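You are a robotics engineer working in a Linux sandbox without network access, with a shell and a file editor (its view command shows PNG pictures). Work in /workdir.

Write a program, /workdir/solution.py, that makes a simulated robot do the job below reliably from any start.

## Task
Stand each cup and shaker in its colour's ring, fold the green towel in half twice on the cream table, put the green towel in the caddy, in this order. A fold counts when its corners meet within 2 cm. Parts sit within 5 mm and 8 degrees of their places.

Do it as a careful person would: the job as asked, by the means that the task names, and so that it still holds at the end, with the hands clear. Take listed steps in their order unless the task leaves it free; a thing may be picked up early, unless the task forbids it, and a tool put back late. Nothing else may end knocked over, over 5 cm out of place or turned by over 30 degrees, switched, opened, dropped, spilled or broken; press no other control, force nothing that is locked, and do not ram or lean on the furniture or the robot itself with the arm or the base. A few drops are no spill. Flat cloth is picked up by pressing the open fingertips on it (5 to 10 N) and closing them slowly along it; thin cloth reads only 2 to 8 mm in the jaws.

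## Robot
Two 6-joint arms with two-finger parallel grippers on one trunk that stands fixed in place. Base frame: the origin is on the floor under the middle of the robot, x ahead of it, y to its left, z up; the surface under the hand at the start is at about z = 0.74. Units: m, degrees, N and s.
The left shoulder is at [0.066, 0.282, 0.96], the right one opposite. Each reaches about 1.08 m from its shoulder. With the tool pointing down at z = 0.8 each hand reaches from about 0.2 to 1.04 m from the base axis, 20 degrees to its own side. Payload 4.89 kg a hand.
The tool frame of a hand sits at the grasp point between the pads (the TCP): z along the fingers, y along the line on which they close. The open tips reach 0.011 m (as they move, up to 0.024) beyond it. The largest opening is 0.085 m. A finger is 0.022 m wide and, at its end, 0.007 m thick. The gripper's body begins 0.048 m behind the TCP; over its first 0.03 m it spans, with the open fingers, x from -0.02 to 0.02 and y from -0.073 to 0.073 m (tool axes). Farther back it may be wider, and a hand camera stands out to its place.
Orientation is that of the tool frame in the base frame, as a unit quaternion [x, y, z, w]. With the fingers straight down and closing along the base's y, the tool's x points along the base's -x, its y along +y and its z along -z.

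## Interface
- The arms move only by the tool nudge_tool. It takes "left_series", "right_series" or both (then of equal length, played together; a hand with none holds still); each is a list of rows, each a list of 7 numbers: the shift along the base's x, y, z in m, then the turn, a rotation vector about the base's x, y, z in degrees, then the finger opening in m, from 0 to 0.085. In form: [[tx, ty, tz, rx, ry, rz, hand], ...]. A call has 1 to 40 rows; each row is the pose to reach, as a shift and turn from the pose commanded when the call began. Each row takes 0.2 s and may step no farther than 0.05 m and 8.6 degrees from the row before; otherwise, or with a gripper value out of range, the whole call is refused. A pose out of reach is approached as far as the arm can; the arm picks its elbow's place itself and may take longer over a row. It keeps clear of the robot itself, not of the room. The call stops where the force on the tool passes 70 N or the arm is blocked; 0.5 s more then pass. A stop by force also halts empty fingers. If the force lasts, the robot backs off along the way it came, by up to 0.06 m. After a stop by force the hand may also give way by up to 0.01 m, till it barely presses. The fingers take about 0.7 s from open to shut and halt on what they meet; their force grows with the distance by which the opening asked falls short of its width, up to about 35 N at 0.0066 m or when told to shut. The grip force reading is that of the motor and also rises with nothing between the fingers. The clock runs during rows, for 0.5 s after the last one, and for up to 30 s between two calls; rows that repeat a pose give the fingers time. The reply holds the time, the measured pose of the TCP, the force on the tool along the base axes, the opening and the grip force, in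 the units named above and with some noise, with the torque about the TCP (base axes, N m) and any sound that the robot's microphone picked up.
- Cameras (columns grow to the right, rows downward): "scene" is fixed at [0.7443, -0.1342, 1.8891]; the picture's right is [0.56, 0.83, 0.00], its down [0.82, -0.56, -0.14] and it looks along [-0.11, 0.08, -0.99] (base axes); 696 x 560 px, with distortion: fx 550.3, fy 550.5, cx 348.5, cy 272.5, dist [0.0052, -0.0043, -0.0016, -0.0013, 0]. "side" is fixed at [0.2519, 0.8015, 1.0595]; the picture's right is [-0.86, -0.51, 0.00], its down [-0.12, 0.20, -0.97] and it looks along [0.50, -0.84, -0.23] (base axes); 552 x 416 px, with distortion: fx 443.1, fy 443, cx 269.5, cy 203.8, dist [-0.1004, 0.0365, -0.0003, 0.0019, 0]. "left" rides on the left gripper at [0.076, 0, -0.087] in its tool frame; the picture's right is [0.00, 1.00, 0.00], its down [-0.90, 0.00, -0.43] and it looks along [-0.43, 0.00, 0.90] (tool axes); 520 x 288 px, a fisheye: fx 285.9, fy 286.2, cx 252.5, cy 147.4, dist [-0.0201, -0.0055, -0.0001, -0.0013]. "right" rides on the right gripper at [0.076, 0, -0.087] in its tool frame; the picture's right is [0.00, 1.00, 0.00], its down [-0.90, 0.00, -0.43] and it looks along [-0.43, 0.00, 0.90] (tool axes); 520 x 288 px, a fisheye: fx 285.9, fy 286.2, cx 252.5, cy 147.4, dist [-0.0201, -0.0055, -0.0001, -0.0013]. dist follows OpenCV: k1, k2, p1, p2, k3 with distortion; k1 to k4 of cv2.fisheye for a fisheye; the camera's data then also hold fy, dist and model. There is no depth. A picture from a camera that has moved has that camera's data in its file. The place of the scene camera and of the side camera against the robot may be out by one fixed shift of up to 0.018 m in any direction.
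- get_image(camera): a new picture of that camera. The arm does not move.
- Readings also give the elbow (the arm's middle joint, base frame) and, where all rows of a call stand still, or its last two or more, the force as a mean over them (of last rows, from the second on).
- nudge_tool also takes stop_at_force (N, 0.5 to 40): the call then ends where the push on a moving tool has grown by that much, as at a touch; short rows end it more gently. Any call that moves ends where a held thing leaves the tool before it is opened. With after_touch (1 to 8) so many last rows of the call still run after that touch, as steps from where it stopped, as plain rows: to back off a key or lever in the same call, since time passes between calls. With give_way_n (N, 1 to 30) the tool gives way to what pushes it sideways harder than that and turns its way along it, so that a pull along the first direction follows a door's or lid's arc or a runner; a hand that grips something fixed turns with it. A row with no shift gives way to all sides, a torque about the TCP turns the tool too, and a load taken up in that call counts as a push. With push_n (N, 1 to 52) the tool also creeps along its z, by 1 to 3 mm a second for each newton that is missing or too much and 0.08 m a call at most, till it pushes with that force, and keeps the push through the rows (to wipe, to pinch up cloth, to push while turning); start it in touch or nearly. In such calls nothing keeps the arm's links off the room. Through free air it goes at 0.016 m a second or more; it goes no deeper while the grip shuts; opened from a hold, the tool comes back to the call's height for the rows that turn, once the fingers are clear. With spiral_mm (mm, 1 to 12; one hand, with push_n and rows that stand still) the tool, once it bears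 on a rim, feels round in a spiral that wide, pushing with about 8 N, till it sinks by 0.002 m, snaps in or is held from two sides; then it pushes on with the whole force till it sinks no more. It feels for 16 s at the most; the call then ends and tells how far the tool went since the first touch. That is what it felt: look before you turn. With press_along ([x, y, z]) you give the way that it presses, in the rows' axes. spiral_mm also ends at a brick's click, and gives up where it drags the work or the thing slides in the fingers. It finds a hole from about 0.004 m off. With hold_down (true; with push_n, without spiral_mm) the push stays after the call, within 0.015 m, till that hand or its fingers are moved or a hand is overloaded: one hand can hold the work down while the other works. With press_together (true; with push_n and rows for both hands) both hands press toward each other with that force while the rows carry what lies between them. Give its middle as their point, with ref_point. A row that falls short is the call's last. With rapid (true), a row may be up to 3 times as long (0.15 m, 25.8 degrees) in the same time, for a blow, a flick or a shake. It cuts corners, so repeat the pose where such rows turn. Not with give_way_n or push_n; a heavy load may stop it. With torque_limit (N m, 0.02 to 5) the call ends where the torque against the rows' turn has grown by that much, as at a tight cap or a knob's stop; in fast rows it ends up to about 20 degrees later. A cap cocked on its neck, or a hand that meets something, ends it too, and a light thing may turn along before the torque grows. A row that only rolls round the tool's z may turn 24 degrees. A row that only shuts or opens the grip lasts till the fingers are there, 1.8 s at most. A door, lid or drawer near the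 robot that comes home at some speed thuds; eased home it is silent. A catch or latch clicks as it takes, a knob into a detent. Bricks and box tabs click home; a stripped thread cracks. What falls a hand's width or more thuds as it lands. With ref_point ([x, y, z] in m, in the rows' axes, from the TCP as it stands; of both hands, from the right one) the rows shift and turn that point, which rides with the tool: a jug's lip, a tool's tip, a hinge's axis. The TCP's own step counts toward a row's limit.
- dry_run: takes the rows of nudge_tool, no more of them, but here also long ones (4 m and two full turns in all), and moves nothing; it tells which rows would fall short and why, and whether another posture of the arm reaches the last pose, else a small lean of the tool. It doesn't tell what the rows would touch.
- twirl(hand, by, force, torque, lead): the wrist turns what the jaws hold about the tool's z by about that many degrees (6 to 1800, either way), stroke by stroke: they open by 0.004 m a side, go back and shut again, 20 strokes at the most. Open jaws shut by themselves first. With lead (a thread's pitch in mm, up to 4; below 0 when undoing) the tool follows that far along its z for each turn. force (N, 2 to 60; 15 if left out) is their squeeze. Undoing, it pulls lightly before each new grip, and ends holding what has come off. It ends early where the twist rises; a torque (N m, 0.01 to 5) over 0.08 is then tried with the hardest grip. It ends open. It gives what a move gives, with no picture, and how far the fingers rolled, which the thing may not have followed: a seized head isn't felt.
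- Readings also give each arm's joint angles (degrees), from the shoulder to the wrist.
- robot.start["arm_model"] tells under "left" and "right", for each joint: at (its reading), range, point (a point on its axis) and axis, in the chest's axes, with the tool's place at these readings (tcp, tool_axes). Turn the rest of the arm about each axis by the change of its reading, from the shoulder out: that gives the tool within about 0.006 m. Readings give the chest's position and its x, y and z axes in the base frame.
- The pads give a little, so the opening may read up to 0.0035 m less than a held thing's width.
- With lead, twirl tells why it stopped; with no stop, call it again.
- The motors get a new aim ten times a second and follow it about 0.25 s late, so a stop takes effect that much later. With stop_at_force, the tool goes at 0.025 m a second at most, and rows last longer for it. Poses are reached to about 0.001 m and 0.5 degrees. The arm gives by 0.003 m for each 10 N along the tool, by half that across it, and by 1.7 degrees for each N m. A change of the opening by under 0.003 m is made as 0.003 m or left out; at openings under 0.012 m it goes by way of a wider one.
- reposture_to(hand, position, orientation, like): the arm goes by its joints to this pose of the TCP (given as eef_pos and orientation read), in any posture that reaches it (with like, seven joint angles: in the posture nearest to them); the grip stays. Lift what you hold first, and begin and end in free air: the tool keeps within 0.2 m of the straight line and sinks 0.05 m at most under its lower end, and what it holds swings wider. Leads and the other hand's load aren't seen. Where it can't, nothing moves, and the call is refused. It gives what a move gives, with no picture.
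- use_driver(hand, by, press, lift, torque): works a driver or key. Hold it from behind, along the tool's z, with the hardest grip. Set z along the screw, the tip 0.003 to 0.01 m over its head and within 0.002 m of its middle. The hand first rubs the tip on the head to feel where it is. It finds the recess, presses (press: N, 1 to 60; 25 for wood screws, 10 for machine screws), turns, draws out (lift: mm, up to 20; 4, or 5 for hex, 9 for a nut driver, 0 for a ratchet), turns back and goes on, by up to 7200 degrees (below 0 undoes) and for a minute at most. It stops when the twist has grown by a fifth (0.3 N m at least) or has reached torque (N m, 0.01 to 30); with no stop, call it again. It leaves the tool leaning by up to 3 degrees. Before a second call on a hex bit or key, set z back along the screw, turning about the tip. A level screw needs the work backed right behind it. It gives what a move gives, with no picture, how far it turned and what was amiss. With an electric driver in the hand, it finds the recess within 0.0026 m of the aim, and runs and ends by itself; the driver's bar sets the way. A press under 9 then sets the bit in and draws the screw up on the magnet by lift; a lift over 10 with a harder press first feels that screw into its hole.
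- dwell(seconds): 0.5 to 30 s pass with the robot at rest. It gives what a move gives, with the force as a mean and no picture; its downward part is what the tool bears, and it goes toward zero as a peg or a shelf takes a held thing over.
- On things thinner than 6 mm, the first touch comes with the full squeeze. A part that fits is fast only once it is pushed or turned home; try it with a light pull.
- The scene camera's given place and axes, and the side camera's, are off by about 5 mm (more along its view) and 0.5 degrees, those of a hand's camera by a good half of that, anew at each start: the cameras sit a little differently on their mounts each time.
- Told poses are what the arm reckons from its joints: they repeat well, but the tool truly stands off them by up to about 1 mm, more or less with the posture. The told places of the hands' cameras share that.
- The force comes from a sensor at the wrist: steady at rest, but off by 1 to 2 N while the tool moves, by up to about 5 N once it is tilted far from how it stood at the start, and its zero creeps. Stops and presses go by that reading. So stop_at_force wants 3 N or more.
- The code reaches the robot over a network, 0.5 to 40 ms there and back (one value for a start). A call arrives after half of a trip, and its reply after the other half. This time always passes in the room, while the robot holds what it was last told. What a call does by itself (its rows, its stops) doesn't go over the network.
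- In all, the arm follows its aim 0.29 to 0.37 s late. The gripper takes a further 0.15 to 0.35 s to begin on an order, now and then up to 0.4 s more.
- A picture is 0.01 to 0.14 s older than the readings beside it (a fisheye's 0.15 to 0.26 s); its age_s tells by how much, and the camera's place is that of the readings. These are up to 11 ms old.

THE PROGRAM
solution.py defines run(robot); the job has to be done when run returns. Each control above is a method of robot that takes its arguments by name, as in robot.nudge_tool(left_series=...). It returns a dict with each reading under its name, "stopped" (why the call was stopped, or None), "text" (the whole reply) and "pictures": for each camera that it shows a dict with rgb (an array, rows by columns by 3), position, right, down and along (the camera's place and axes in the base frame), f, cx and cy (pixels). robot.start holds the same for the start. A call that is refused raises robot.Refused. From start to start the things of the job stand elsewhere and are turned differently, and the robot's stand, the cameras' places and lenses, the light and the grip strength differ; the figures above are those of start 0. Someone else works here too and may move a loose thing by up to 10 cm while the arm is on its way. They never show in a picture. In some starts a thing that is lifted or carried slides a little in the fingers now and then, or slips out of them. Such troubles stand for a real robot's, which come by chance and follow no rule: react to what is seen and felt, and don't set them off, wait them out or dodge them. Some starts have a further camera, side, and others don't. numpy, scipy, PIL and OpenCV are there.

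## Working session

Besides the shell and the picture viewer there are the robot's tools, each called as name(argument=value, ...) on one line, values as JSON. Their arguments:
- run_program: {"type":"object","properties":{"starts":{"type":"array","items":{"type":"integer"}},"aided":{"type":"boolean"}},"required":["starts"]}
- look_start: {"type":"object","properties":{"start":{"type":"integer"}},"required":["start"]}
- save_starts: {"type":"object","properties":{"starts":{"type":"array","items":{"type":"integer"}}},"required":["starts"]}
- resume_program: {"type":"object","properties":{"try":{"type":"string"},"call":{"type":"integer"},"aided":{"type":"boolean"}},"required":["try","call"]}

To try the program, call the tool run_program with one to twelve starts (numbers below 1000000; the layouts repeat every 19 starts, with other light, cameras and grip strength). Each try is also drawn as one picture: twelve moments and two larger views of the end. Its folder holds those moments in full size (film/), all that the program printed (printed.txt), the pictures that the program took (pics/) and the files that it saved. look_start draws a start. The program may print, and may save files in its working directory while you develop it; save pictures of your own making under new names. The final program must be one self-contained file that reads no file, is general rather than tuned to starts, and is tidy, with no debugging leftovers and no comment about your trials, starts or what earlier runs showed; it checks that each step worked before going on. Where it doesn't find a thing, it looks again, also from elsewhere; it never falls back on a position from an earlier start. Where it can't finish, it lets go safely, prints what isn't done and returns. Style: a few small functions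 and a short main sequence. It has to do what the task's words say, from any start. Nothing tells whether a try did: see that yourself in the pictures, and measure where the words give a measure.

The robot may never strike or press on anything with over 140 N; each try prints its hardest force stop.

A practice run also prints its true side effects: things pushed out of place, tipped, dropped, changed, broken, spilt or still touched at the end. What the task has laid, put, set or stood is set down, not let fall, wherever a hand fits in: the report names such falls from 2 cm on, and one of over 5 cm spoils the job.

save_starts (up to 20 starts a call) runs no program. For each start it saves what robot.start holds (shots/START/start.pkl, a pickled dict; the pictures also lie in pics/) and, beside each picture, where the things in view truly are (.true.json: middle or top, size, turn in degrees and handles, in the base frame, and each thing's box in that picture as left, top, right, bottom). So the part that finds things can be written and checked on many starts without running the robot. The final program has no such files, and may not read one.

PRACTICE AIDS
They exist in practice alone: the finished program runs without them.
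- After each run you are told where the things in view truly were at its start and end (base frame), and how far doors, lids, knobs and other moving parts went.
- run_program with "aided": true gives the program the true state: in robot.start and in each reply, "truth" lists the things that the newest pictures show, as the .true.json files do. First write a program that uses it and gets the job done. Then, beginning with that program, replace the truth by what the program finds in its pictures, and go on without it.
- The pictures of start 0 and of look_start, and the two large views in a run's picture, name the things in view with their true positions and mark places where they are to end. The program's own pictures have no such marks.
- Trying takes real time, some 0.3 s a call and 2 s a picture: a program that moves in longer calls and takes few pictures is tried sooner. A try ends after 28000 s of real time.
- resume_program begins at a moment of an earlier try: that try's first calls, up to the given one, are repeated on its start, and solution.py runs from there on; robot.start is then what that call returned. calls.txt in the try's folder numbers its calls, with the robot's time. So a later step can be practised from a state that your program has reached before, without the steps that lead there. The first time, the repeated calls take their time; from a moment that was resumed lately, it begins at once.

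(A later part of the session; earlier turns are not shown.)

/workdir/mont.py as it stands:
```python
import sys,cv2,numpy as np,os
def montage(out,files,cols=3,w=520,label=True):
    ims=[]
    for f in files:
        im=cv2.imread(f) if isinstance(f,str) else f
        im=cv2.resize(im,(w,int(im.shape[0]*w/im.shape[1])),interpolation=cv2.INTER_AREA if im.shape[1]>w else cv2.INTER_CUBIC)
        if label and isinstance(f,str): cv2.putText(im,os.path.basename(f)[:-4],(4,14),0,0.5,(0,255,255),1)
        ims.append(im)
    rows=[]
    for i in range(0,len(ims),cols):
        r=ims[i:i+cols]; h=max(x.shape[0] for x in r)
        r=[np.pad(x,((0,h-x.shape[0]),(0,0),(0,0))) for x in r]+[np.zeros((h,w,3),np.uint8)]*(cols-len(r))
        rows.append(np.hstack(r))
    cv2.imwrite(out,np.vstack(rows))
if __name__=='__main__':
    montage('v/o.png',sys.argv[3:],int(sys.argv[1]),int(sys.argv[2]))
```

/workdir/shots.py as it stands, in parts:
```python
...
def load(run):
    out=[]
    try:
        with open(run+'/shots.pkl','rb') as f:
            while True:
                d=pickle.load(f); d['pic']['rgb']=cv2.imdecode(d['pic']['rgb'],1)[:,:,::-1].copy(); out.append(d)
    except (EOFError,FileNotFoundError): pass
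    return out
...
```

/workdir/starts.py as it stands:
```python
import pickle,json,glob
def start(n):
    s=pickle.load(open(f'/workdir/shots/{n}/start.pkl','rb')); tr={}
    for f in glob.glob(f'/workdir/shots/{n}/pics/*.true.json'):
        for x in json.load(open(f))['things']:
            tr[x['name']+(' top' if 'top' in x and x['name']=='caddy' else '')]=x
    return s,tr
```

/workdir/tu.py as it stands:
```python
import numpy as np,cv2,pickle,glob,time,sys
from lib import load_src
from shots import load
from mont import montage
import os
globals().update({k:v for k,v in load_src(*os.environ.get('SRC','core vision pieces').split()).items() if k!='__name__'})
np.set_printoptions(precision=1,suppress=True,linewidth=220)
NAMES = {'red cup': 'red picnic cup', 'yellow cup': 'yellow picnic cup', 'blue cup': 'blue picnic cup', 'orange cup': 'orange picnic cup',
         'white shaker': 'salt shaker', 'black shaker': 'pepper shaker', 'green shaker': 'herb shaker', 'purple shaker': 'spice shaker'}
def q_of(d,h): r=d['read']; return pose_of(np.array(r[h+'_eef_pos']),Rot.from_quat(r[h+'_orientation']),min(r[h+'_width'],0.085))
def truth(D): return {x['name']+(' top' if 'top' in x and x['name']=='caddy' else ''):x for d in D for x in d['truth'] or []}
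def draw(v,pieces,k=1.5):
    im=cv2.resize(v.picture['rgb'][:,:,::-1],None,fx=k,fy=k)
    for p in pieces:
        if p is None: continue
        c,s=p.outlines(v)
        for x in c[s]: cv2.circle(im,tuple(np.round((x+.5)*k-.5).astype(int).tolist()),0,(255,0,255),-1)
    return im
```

```bash
cd /workdir && cat shots.py tw.py last.sh
```

```text
import pickle,sys,cv2,glob,numpy as np
from mont import montage
def load(run):
    out=[]
    try:
        with open(run+'/shots.pkl','rb') as f:
            while True:
                d=pickle.load(f); d['pic']['rgb']=cv2.imdecode(d['pic']['rgb'],1)[:,:,::-1].copy(); out.append(d)
    except (EOFError,FileNotFoundError): pass
    return out
def bgr(d,extra=''):
    im=d['pic']['rgb'][:,:,::-1].copy()
    cv2.putText(im,f"{extra}#{d['n']} {d['tag']}",(4,22),0,0.7,(0,255,255),2); return im
if __name__=='__main__':
    cols,w=int(sys.argv[1]),int(sys.argv[2]); cond=sys.argv[3]
    ims=[]
    for r in sys.argv[4:]:
        for run in sorted(glob.glob('runs/'+r)):
            for d in load(run):
                if eval(cond,dict(n=d['n'],cam=d['cam'],tag=d['tag'])): ims.append(bgr(d,run.split('start')[1]))
    montage('v/o.png',ims,cols,w); print(len(ims))
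import os; os.environ.setdefault('SRC','core vision pieces move room cloth')
from tu import *
from starts import start
def looks(run):
    """yield (n, tag, views, truth, table) for each look of the hand cameras"""
    import re
    D=load(run); n=int(run.split('start')[1]); 
    if os.path.exists(run+'/room.pkl'): T,W,M=pickle.load(open(run+'/room.pkl','rb'))
    else:
        s,t=start(n); P=s['pictures']; T=find_table(P['scene']); W=table_colours(P,T)
        M={h:find_mount([P[h]],[pose_of(np.array(s[h+'_eef_pos']),Rot.from_quat(s[h+'_orientation']),0.085)]) for h in HANDS}
        pickle.dump((T,W,M),open(run+'/room.pkl','wb'))
    groups=[]
    for d in D:
        if groups and groups[-1][-1]['n']==d['n']-1: groups[-1].append(d)
        else: groups.append([d])
    for g in groups:
        def views(g=g): return [View(mounted(d['pic'],q_of(d,d['cam']),M[d['cam']]) if d['cam'] in HANDS else d['pic'],W[d['cam']],[q_of(d,h) for h in HANDS]) for d in g]
        yield g[-1]['n'],g[0]['tag'],[d['cam'] for d in g],views,truth(g),T
def ortho(V,c,half=(0.25,0.3),cell=0.001):
    G=Grid(c,half,cell); best=np.full(G.xy.shape[:2],9.); im=np.zeros(G.xy.shape[:2]+(3,),np.uint8)
    for v in V:
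        d=norm(G.xy-v.picture['position'][:2])+5*(G.view(v.picture,v.clear,0.742)<0.99)
        im[d<best]=G.view(v.picture,v.picture['rgb'],0.742)[d<best][:,::-1]; best=np.minimum(d,best)
    return G,im
def px(G,xy): return tuple(np.round((np.asarray(xy)[:2]-G.origin)/G.cell)[::-1].astype(int).tolist())
def show(im,text):
    im=im[::-1,::-1].copy(); cv2.putText(im,text,(4,20),0,0.65,(255,0,0),2); return im
if __name__=='__main__':
    ims=[]
    for r in sys.argv[4:]:
      for run in sorted(glob.glob('runs/'+r)):
        for n,tag,cams,views,tr,T in looks(run):
            if eval(sys.argv[3],dict(n=n,tag=tag,cams=cams,s=int(run.split('start')[1]))):
                t=tr.get('green towel'); V=views()
                try: c=Outline(V,T).centre
                except Mishap: continue
                G,im=ortho(V,c,float(os.environ.get('HALF',0.27)))
                for k,p in enumerate(t['own_corners'] if t else []): cv2.circle(im,px(G,p),4,[(0,0,255),(0,255,255),(255,0,0),(255,0,255)][k],2)
                ims.append(show(im,f"{run.split('start')[1]}#{n} {tag.split('/')[-2] if '/' in tag else tag}"))
    montage('v/o.png',ims,int(sys.argv[1]),int(sys.argv[2])); print(len(ims))
#!/bin/bash
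# last.sh [n runs] [cols] [width] [cond]
cd /workdir; date; R=$(ls runs | tail -${1:-1})
for r in $R; do echo "--- $r"; grep -E '^(NOTE|STATE|EDGE|PAIR|LIFTED|LANDED|STOW|MISHAP|CLASSIC|RES|VAR)' runs/$r/log.txt | cut -c1-260; done
python3 shots.py ${2:-4} ${3:-440} "${4:-True}" $R
```

```bash
cd /workdir && python3 shots.py 4 480 "cam!='scene' and tag in ('T stage1','T hang')" '026_start2' '026_start8' '026_start16' '026_start1'
```

```text
24
```

View /workdir/v/o.png

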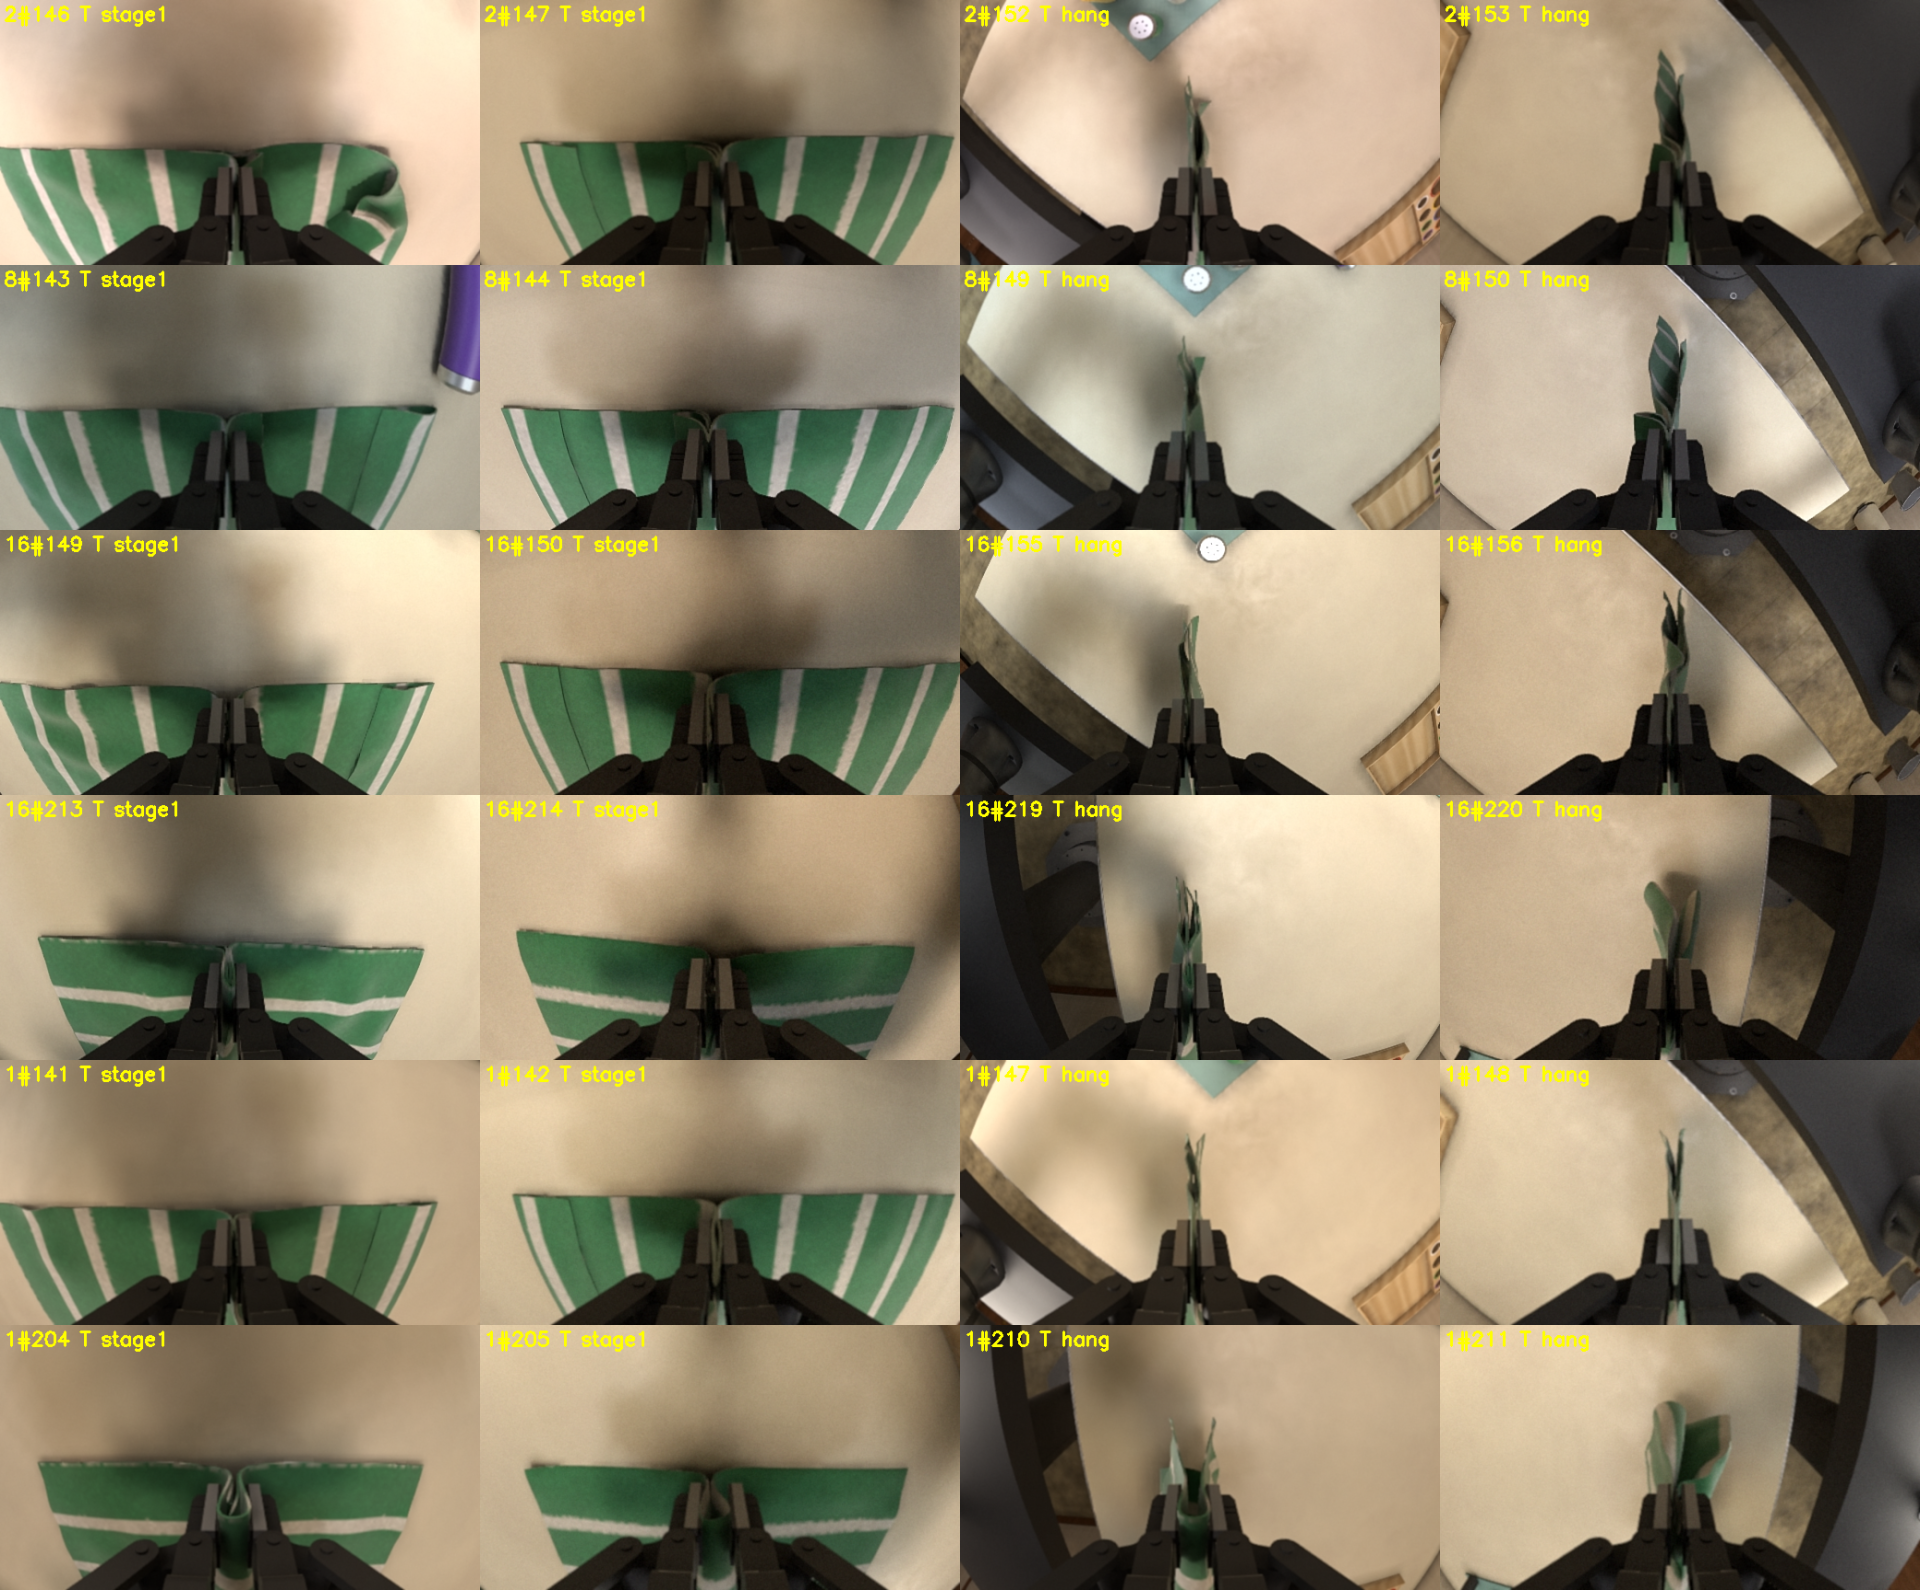

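```bash
cd /workdir && cat > t_crop2.py <<'EOF'
from shots import *
import sys
cond=sys.argv[3]; ims=[]
for r in sys.argv[4:]:
  for run in sorted(glob.glob('runs/'+r),key=lambda r:int(r.split('start')[1])):
    D=load(run); k={}; fold=0
    for d in D:
        if d['cam']=='scene': continue
        key=(d['cam'],d['tag']); k[key]=k.get(key,0)+1
        if eval(cond,dict(n=d['n'],cam=d['cam'],tag=d['tag'],k=k[key])):
            im=d['pic']['rgb'][120:288,170:340,::-1]; im=cv2.resize(im,None,fx=2,fy=2,interpolation=cv2.INTER_CUBIC); im=(255*(im/255.)**0.6).astype(np.uint8)
            cv2.putText(im,f"{run.split('start')[1]}#{d['n']} {d['cam'][0]} {d['tag'][2:]} {d['read'][d['cam']+'_width']*1e3:.0f}",(4,22),0,0.7,(0,0,255),2); ims.append(im)
montage('v/o.png',ims,int(sys.argv[1]),int(sys.argv[2])); print(len(ims))
EOF
python3 t_crop2.py 8 250 "(tag=='T shut' and k==1) or (tag=='T stage1' and k==1)" '026_start*'
```

```text
48
```

View /workdir/v/o.png

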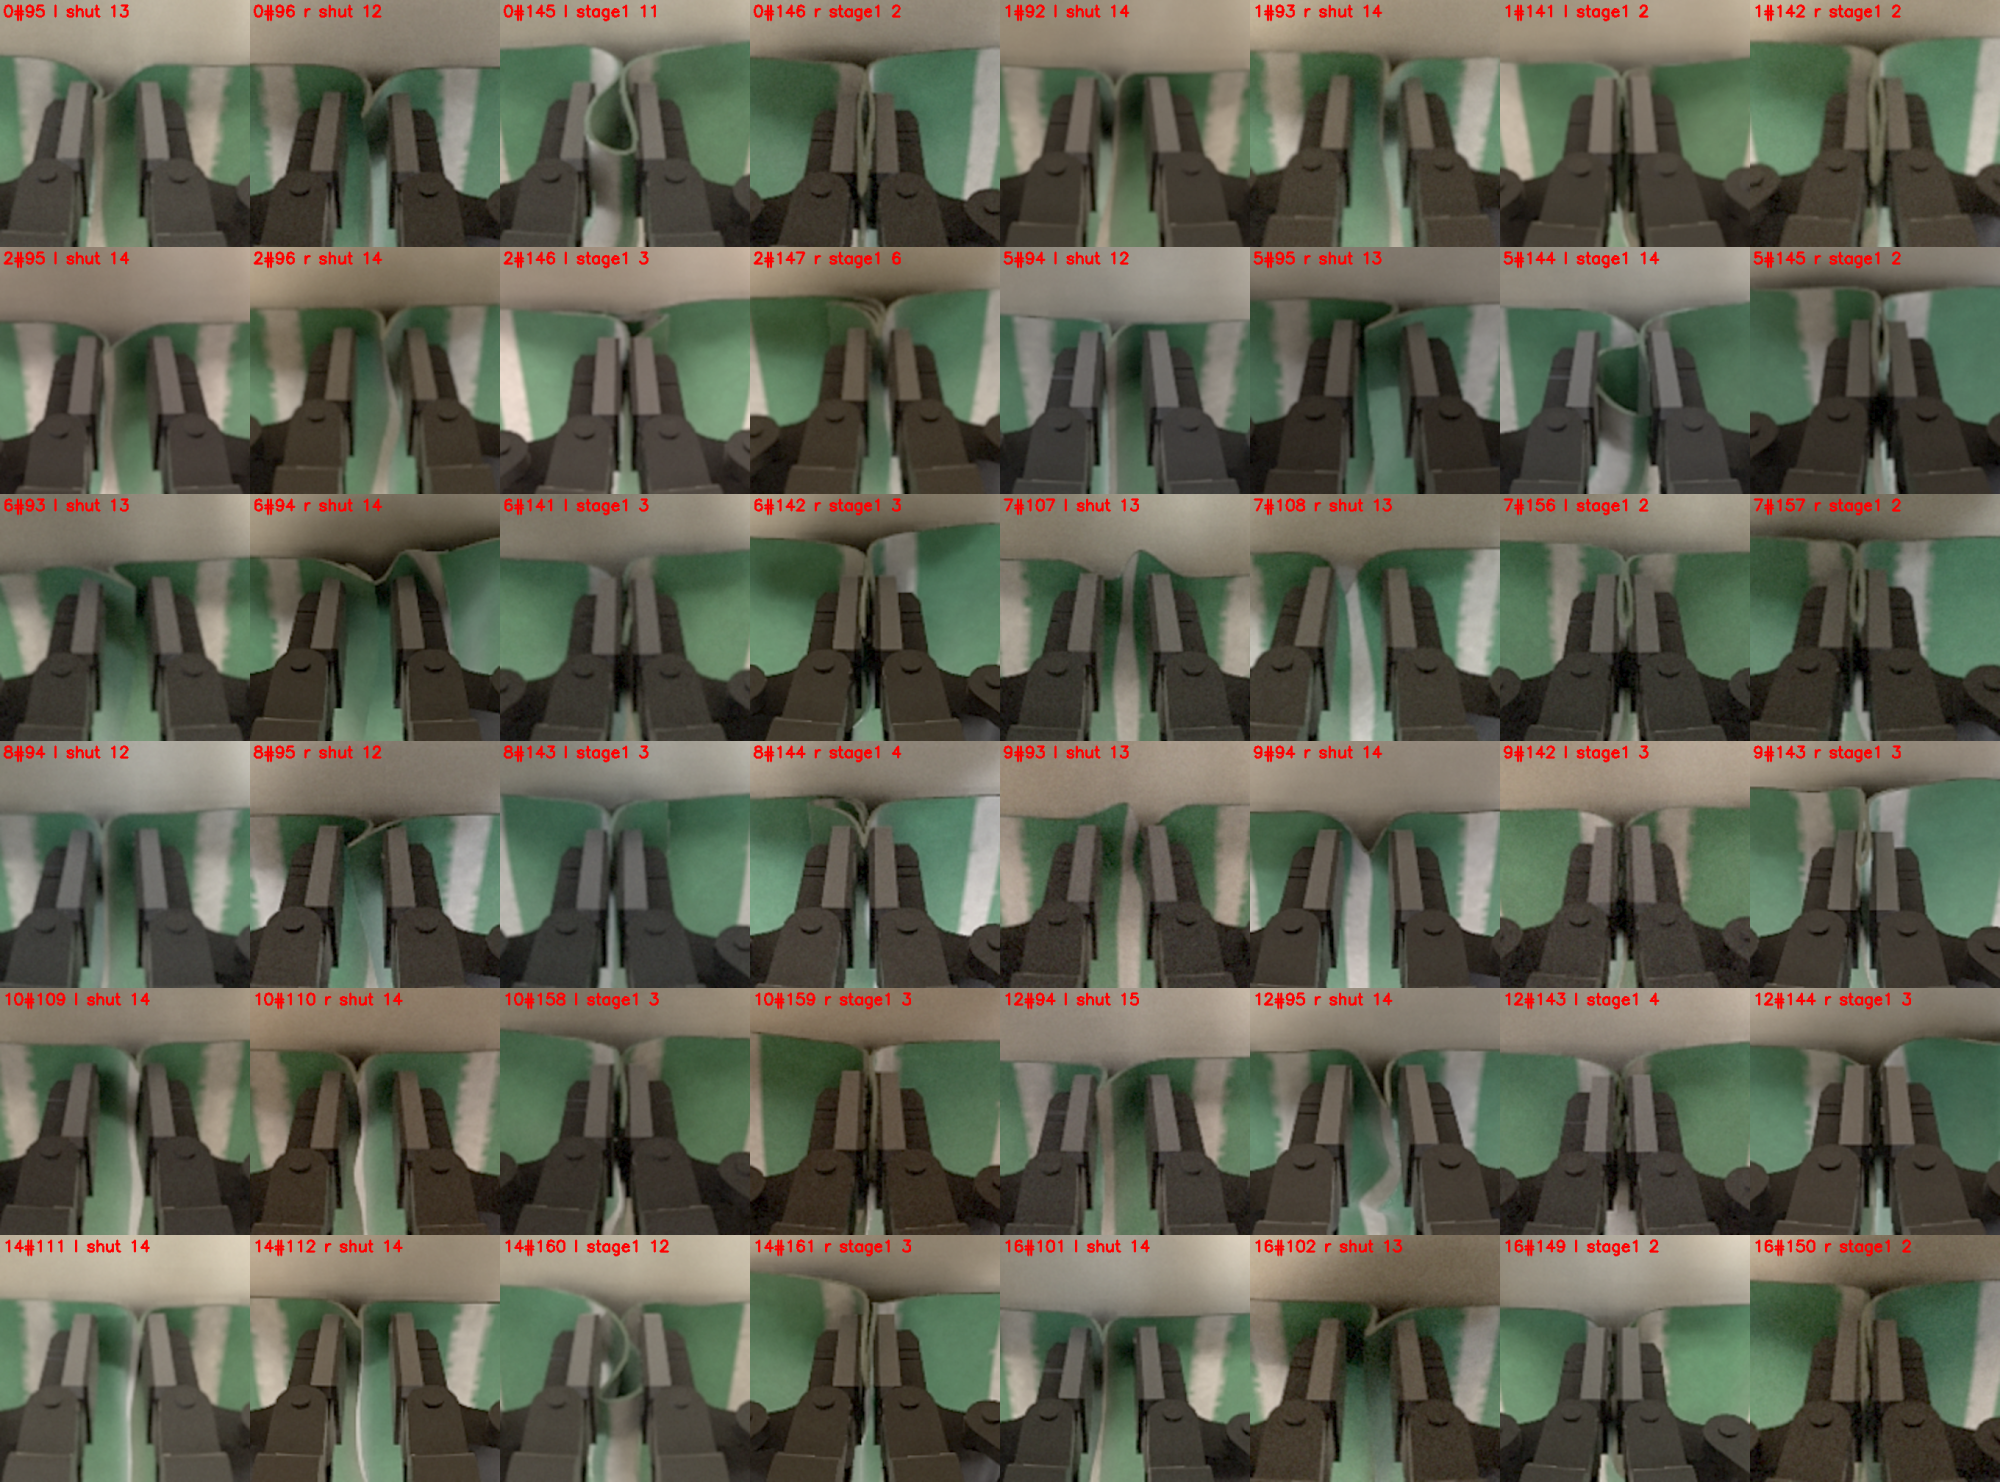

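```bash
cd /workdir && for s in 0 2 9 14; do grep -oE 't=[0-9.]+ real=[0-9]+' runs/026_start$s/log.txt | awk 'NR%14==1' | tr '\n' ';'; echo; done; for s in 0 3 7; do grep -oE 't=[0-9.]+ real=[0-9]+' runs/014_start$s/log.txt | tail -1; done; grep -vE 'pic (left|right|scene)' runs/026_start9/log.txt | cut -c1-110 | head -120
```

```text
t=2.8 real=7;t=31.7 real=251;t=63.4 real=634;t=93.0 real=960;t=120.7 real=1232;t=147.9 real=1442;t=170.8 real=1534;t=200.3 real=1727;t=224.3 real=1947;t=249.8 real=2209;t=274.3 real=2515;t=293.6 real=2670;t=324.0 real=2860;
t=2.8 real=8;t=34.6 real=153;t=71.0 real=563;t=105.4 real=954;t=140.9 real=1279;t=172.5 real=1522;t=194.1 real=1640;t=224.1 real=1966;t=241.0 real=2166;
t=2.9 real=7;t=32.4 real=206;t=74.0 real=714;t=103.1 real=1016;t=138.3 real=1353;t=171.9 real=1558;t=201.8 real=1739;t=226.1 real=1962;t=251.1 real=2249;t=278.9 real=2481;t=305.2 real=2716;t=329.1 real=2903;t=360.2 real=3079;
t=2.8 real=6;t=31.1 real=242;t=71.5 real=697;t=101.6 real=1019;t=133.3 real=1353;t=165.8 real=1570;t=198.7 real=1785;t=221.1 real=1912;t=240.6 real=2121;t=264.0 real=2357;t=292.2 real=2586;t=316.4 real=2786;t=336.0 real=2913;t=365.8 real=3100;
t=884.1 real=2111
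t=954.3 real=2707
t=1108.9 real=2721
#1 nudge t=2.9 real=7   | l [0.4201, 0.4716, 1.0005] F[0.6, -1.5, 0.5] w0.0851 | r [0.4199, -0.3282, 0.9993] F
#2 dwell t=3.9 real=9 {'seconds': 0.5}  | l [0.4201, 0.4716, 1.0004] F[0.6, -1.2, 0.8] w0.0851 | r [0.42, -0.3
#4 dwell t=5.2 real=16 {'seconds': 0.5}  | l [0.4201, 0.4716, 1.0005] F[0.6, -1.2, 0.7] w0.0851 | r [0.42, -0.
#6 nudge t=8.8 real=26   | r [0.7444, -0.3624, 1.0139] F[-0.5, -0.5, 0.1] w0.0851
#7 dwell t=9.8 real=28 {'seconds': 0.5}  | l [0.4201, 0.4716, 1.0005] F[0.0, -1.0, 0.1] w0.0851 | r [0.7443, -
== T/find_towel  
#9 nudge t=12.9 real=45   | r [0.42, -0.328, 1.0003] F[0.0, 0.2, 0.1] w0.0851
#10 dwell t=13.9 real=50 {'seconds': 0.5}  | l [0.4201, 0.4716, 1.0005] F[0.0, -1.2, 0.5] w0.0851 | r [0.4202,
#12 nudge t=18.3 real=65   | l [0.6311, 0.1624, 1.0604] F[0.8, -0.6, 0.7] w0.0851 | r [0.6306, -0.1779, 1.0604
#13 dwell t=19.3 real=68 {'seconds': 0.5}  | l [0.6311, 0.1624, 1.0605] F[0.6, -0.2, 0.6] w0.0851 | r [0.6307,
== T/pinch_a_tip   
#16 nudge t=24.1 real=95   | r [0.4202, -0.3282, 1.0003] F[-0.2, -0.4, 0.0] w0.0851
== T/pinch_a_tip/pinch  {left: } 
#17 nudge t=26.9 real=103   | l [0.5733, 0.0776, 0.9011] F[0.1, -0.7, 0.4] w0.0525
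#18 nudge t=28.6 real=111   | l [0.5734, 0.0777, 0.7856] F[0.0, -0.5, 0.0] w0.0525
#19 nudge t=30.6 real=133 {'stop_at_force': 5} stopped in row 5 (left hand): the force on the tool changed by 
#20 nudge t=31.5 real=146   | l [0.5736, 0.0777, 0.7621] F[-0.7, -0.5, 4.8] w0.0525
#21 nudge t=32.4 real=206   | l [0.5736, 0.0776, 0.762] F[-1.6, 0.0, 7.5] w0.0528
#22 nudge t=39.9 real=369   | l [0.5738, 0.0777, 0.766] F[-0.9, 0.3, 7.1] w0.0024
#23 nudge t=40.8 real=381   | l [0.5729, 0.0778, 0.7779] F[0.0, -0.8, 0.1] w0.0024
== T/take_diagonal  
== T/take_diagonal/take_tail  left 
#24 nudge t=44.9 real=419   | r [0.4201, -0.4501, 1.0009] F[-0.7, 0.4, 0.1] w0.0851
#25 nudge t=47.2 real=455   | l [0.5729, 0.078, 1.1491] F[-0.3, -1.3, -0.5] w0.0024
#26 nudge t=49.5 real=479   | l [0.4198, -0.09, 1.3089] F[0.8, -0.8, -0.5] w0.0024
#27 nudge t=54.7 real=529   | l [0.4205, 0.4197, 0.9637] F[-0.1, -1.5, 0.1] w0.0024
#28 nudge t=56.8 real=550   | r [0.4202, -0.2003, 1.0594] F[-0.3, 0.3, -0.1] w0.0851
#29 dwell t=57.8 real=557 {'seconds': 0.5}  | l [0.4203, 0.4193, 0.964] F[-0.4, -1.4, 0.1] w0.0024 | r [0.4202
NOTE tail left 0.7123 0.4401 [0.402, -0.02]
== T/take_diagonal/take_tail/pinch  {right: } 
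#31 nudge t=60.7 real=589   | r [0.4035, 0.0277, 0.9011] F[-0.1, -0.3, 0.2] w0.0525
#32 nudge t=62.4 real=606   | r [0.4044, 0.0284, 0.7857] F[-0.3, 0.0, 0.0] w0.0525
#33 nudge t=64.4 real=626 {'stop_at_force': 5} stopped in row 5 (right hand): the force on the tool changed by
#34 nudge t=65.4 real=634   | r [0.4045, 0.0285, 0.7626] F[-1.1, -0.1, 4.8] w0.0525
#35 nudge t=66.3 real=642   | r [0.4045, 0.0286, 0.7625] F[-1.2, -0.9, 7.7] w0.0525
#36 nudge t=74.0 real=714   | r [0.4048, 0.0288, 0.7661] F[0.8, 0.0, 7.1] w0.0028
#37 nudge t=75.0 real=725   | r [0.4039, 0.0282, 0.7782] F[-0.4, 0.1, -0.4] w0.0028
#38 nudge t=76.1 real=738   | l [0.4204, 0.4192, 0.9639] F[-0.8, -1.2, 0.1] w0.0024 | r [0.4036, 0.0282, 0.849
#39 nudge t=78.5 real=764   | l [0.4498, 0.226, 0.9705] F[0.2, -0.1, 0.0] w0.0024 | r [0.45, -0.1431, 0.97] F[
#40 nudge t=82.4 real=802 {'stop_at_force': 3}  | l [0.4499, 0.2731, 0.9698] F[0.4, -1.1, 0.1] w0.0024 | r [0.
NOTE span 0.4616
== T/take_short_edge  
#41 nudge t=84.7 real=827   | l [0.7915, 0.2724, 1.064] F[-0.9, -1.3, 0.0] w0.0024 | r [0.7912, -0.1884, 1.063
#42 dwell t=85.8 real=835 {'seconds': 0.5}  | l [0.7914, 0.2725, 1.064] F[-0.2, -0.9, -0.2] w0.0024 | r [0.791
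#43 nudge t=90.3 real=891   | l [0.4304, 0.2729, 0.7995] F[0.7, -0.8, 0.8] w0.0024 | r [0.4299, -0.1882, 0.799
#44 dwell t=91.4 real=902 {'seconds': 0.5}  | l [0.4304, 0.273, 0.7994] F[0.6, -0.9, 0.2] w0.0024 | r [0.4299,
NOTE ear left -37.108006 0.9173 [-0.024, -0.018] [0.666, 0.124]
#46 nudge t=93.0 real=922   | r [0.4299, -0.1883, 0.7995] F[0.1, 0.1, 0.1] w0.0196
#47 nudge t=94.5 real=935   | r [0.4299, -0.1888, 0.9051] F[-0.7, 0.1, 0.2] w0.0196
#48 nudge t=96.9 real=955   | r [0.6653, -0.0459, 1.0598] F[-1.2, 0.0, -0.3] w0.0851
#49 dwell t=97.9 real=965 {'seconds': 0.5}  | l [0.4304, 0.273, 0.7994] F[0.5, -1.3, 0.5] w0.0024 | r [0.6654,
NOTE ear2 0.9216 0.2768 [0.676, 0.146]
== T/take_short_edge/pinch  {right: } 
#51 nudge t=101.4 real=1001   | r [0.6379, 0.1112, 0.9009] F[-0.6, 0.2, 0.5] w0.0504
#52 nudge t=103.1 real=1016   | r [0.6386, 0.1109, 0.7863] F[0.1, 0.2, 1.0] w0.0504
#53 nudge t=105.1 real=1035 {'stop_at_force': 5}  | r [0.6381, 0.1112, 0.763] F[-1.1, -0.9, 4.8] w0.0504
#54 nudge t=106.0 real=1047   | r [0.6382, 0.1112, 0.7629] F[-1.7, -0.9, 6.9] w0.0508
#55 nudge t=113.4 real=1118   | r [0.6386, 0.1116, 0.7662] F[0.4, -0.9, 5.1] w0.0032
#56 nudge t=115.0 real=1135   | r [0.638, 0.1113, 0.7785] F[-0.5, 0.1, -0.1] w0.0024
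#57 nudge t=116.4 real=1149   | l [0.4293, 0.273, 0.8796] F[0.3, -1.2, 0.1] w0.0024 | r [0.638, 0.1114, 0.8796
#58 nudge t=119.5 real=1184   | l [0.5008, 0.163, 1.0] F[-0.3, -0.7, 0.2] w0.0021 | r [0.5, -0.0796, 0.9997] F
#59 nudge t=122.2 real=1211 {'stop_at_force': 3} stopped in row 11 (left hand): the force on the tool changed 
NOTE span 0.2874
== T/lay_flat  0.275 
#60 nudge t=123.3 real=1223   | l [0.5001, 0.1855, 1.0813] F[-0.3, -2.8, -0.2] w0.0024 | r [0.4998, -0.1018, 1
#61 nudge t=125.7 real=1248   | l [0.2845, 0.1798, 1.2012] F[0.1, -0.5, 1.1] w0.0021 | r [0.2848, -0.096, 1.20
#62 dwell t=126.7 real=1256 {'seconds': 0.5}  | l [0.2849, 0.1796, 1.2013] F[0.0, -1.0, 0.6] w0.0021 | r [0.28
#63 nudge t=132.9 real=1324   | l [0.7914, 0.18, 0.7761] F[-0.3, -0.5, -0.1] w0.0024 | r [0.7909, -0.0957, 0.7
#64 nudge t=134.2 real=1336   | l [0.7914, 0.18, 0.7759] F[0.1, -0.5, -0.5] w0.0203 | r [0.791, -0.0957, 0.775
#65 nudge t=135.7 real=1348   | l [0.791, 0.1799, 0.9041] F[-0.3, -0.9, 0.0] w0.0203 | r [0.7911, -0.0956, 0.9
=> lay_flat [0.62, 0.042]
== T look
#66 nudge t=138.3 real=1353   | l [0.6199, 0.2115, 1.0601] F[-0.5, -1.5, 0.6] w0.0851 | r [0.6198, -0.1281, 1.
#67 dwell t=139.3 real=1354 {'seconds': 0.5}  | l [0.6201, 0.2113, 1.0602] F[-0.2, -0.8, -0.2] w0.0851 | r [0.
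STATE 0 area 0.91 [3, 4, 2, 1] [-56, 3, -46, -4] true [-70.0, 3.0, -6.0, -19.0] z [0, 0, 0, 0]
EDGE 0 [336, 336] [338, 333, 333] [4, 1] [0, 1] [0.77, 0.79]
== T/turn_over   
== T/turn_over/pinch  {left: , right: } 
#70 nudge t=142.3 real=1365   | l [0.4267, 0.187, 0.9017] F[0.0, -1.1, 0.6] w0.0504 | r [0.4396, -0.1228, 0.90
#71 nudge t=144.1 real=1370   | l [0.4261, 0.1871, 0.7864] F[0.0, -0.8, 0.8] w0.0504 | r [0.439, -0.1231, 0.78
#72 nudge t=146.0 real=1380 {'stop_at_force': 5} stopped in row 5 (right hand): the force on the tool changed 
#73 nudge t=146.9 real=1387   | l [0.4265, 0.1869, 0.7623] F[-0.6, -0.2, 6.3] w0.0504 | r [0.4393, -0.123, 0.7
#74 nudge t=154.4 real=1438   | l [0.4263, 0.1866, 0.7658] F[0.1, -1.7, 2.2] w0.0028 | r [0.4399, -0.1227, 0.7
#75 nudge t=155.3 real=1446   | l [0.4263, 0.1866, 0.7785] F[-0.4, -1.2, -0.4] w0.0028 | r [0.4398, -0.1227, 0
== T/turn_over/lay_flat  0.31 
#76 nudge t=157.5 real=1463   | l [0.4266, 0.1875, 1.0817] F[0.0, -1.1, 0.0] w0.0028 | r [0.4389, -0.1231, 1.0
#77 nudge t=159.8 real=1480   | l [0.2846, 0.1964, 1.2011] F[-0.4, -0.9, -0.4] w0.0028 | r [0.2853, -0.113, 1.
#78 dwell t=160.8 real=1485 {'seconds': 0.5}  | l [0.2849, 0.1964, 1.201] F[0.0, -0.9, -0.3] w0.0028 | r [0.28
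#79 nudge t=167.0 real=1537   | l [0.7911, 0.1958, 0.7749] F[-0.1, -1.0, -0.1] w0.0028 | r [0.791, -0.112, 0.7
#80 nudge t=168.3 real=1547   | l [0.791, 0.1958, 0.7749] F[0.0, -0.9, -0.1] w0.0199 | r [0.7911, -0.1121, 0.7
#81 nudge t=169.8 real=1554   | l [0.7912, 0.1959, 0.9053] F[-0.7, -0.8, 0.3] w0.0199 | r [0.7908, -0.1122, 0.
=> lay_flat [0.62, 0.042]
=> turn_over [0.62, 0.042]
== T look
#82 nudge t=171.9 real=1558   | l [0.6195, 0.2129, 1.0601] F[-0.4, 0.0, 0.1] w0.0851 | r [0.6201, -0.1287, 1.0
#83 dwell t=172.9 real=1560 {'seconds': 0.5}  | l [0.62, 0.2127, 1.0596] F[-0.1, -0.3, 0.6] w0.0851 | r [0.62,
STATE 0 area 0.90 [4, 0, 4, 1] [-50, 1, -55, 1] true [-99.0, 2.0, -96.0, 1.0] z [3, 1, 2, 0]
EDGE 1 [334, 332] [336, 334, 330] [2, 1] [-1, 3] [0.88, 0.93]
NOTE stripe [8, 0] [11, 0]
NOTE aim 0 [-6, -4]
#86 nudge t=175.5 real=1569   | l [0.6284, 0.1982, 0.9015] F[0.2, -0.4, 0.2] w0.0500 | r [0.6274, -0.1088, 0.9
#87 nudge t=177.3 real=1573   | l [0.6275, 0.1989, 0.7879] F[0.2, 0.0, 0.4] w0.0357 | r [0.6265, -0.1093, 0.78
#88 nudge t=179.2 real=1581 {'stop_at_force': 5} stopped in row 5 (left hand): the force on the tool changed b
#89 nudge t=180.2 real=1588   | l [0.6279, 0.199, 0.7648] F[-0.5, -0.7, 4.2] w0.0357 | r [0.6276, -0.1091, 0.7
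#90 nudge t=189.1 real=1650 {'push_n': 5}  | l [0.628, 0.1985, 0.7658] F[0.1, -0.3, 5.6] w0.0129 | r [0.6282, 
#91 dwell t=190.1 real=1658 {'seconds': 0.5}  | l [0.628, 0.1985, 0.7658] F[-0.1, -0.5, 5.1] w0.0129 | r [0.62
#95 nudge t=192.8 real=1682   | l [0.6277, 0.1992, 0.7647] F[0.3, -0.8, 3.4] w0.0357 | r [0.6278, -0.1089, 0.7
#96 nudge t=193.8 real=1687   | l [0.6276, 0.1991, 0.7785] F[0.3, -0.5, -0.4] w0.0357 | r [0.6275, -0.1089, 0.
#97 dwell t=194.8 real=1689 {'seconds': 0.5}  | l [0.6276, 0.1991, 0.7785] F[0.2, -0.6, -0.5] w0.0357 | r [0.6
RES 0 0.036 5 pn M [-0.0, -0.03] F [np.float64(4.2), np.float64(4.1)] [np.float64(5.3), np.float64(5.1)] [13, 
#99 nudge t=196.2 real=1696   | l [0.6277, 0.1991, 0.7867] F[0.4, -1.0, -0.1] w0.0486 | r [0.6276, -0.1089, 0.
#100 nudge t=198.2 real=1707 {'stop_at_force': 5} stopped in row 5 (right hand): the force on the tool changed
#101 nudge t=199.2 real=1714   | l [0.6278, 0.1991, 0.7627] F[-0.8, -0.8, 8.4] w0.0493 | r [0.628, -0.1087, 0.
#102 nudge t=201.8 real=1739   | l [0.6286, 0.1987, 0.766] F[0.1, -0.8, 9.6] w0.0115 | r [0.6277, -0.1088, 0.7
#103 dwell t=202.8 real=1747 {'seconds': 0.5}  | l [0.6286, 0.1987, 0.766] F[-0.1, -0.6, 9.6] w0.0115 | r [0.6
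#107 nudge t=206.4 real=1790   | l [0.6288, 0.1986, 0.7628] F[-1.3, -0.8, 7.0] w0.0479 | r [0.6276, -0.1087, 0
#108 nudge t=207.3 real=1799   | l [0.6276, 0.1986, 0.7753] F[0.2, -0.8, 0.8] w0.0479 | r [0.6274, -0.1088, 0.
#109 dwell t=208.4 real=1801 {'seconds': 0.5}  | l [0.6278, 0.1986, 0.7753] F[0.3, -1.0, 0.4] w0.0479 | r [0.6
RES 0 0.048 10 ol M [-0.16, -0.1] F [np.float64(8.4), np.float64(8.3)] [np.float64(9.6), np.float64(7.0)] [12,
#111 nudge t=209.8 real=1805   | l [0.6277, 0.1986, 0.7835] F[-0.2, -0.9, -0.3] w0.0598 | r [0.6266, -0.1096, 
```

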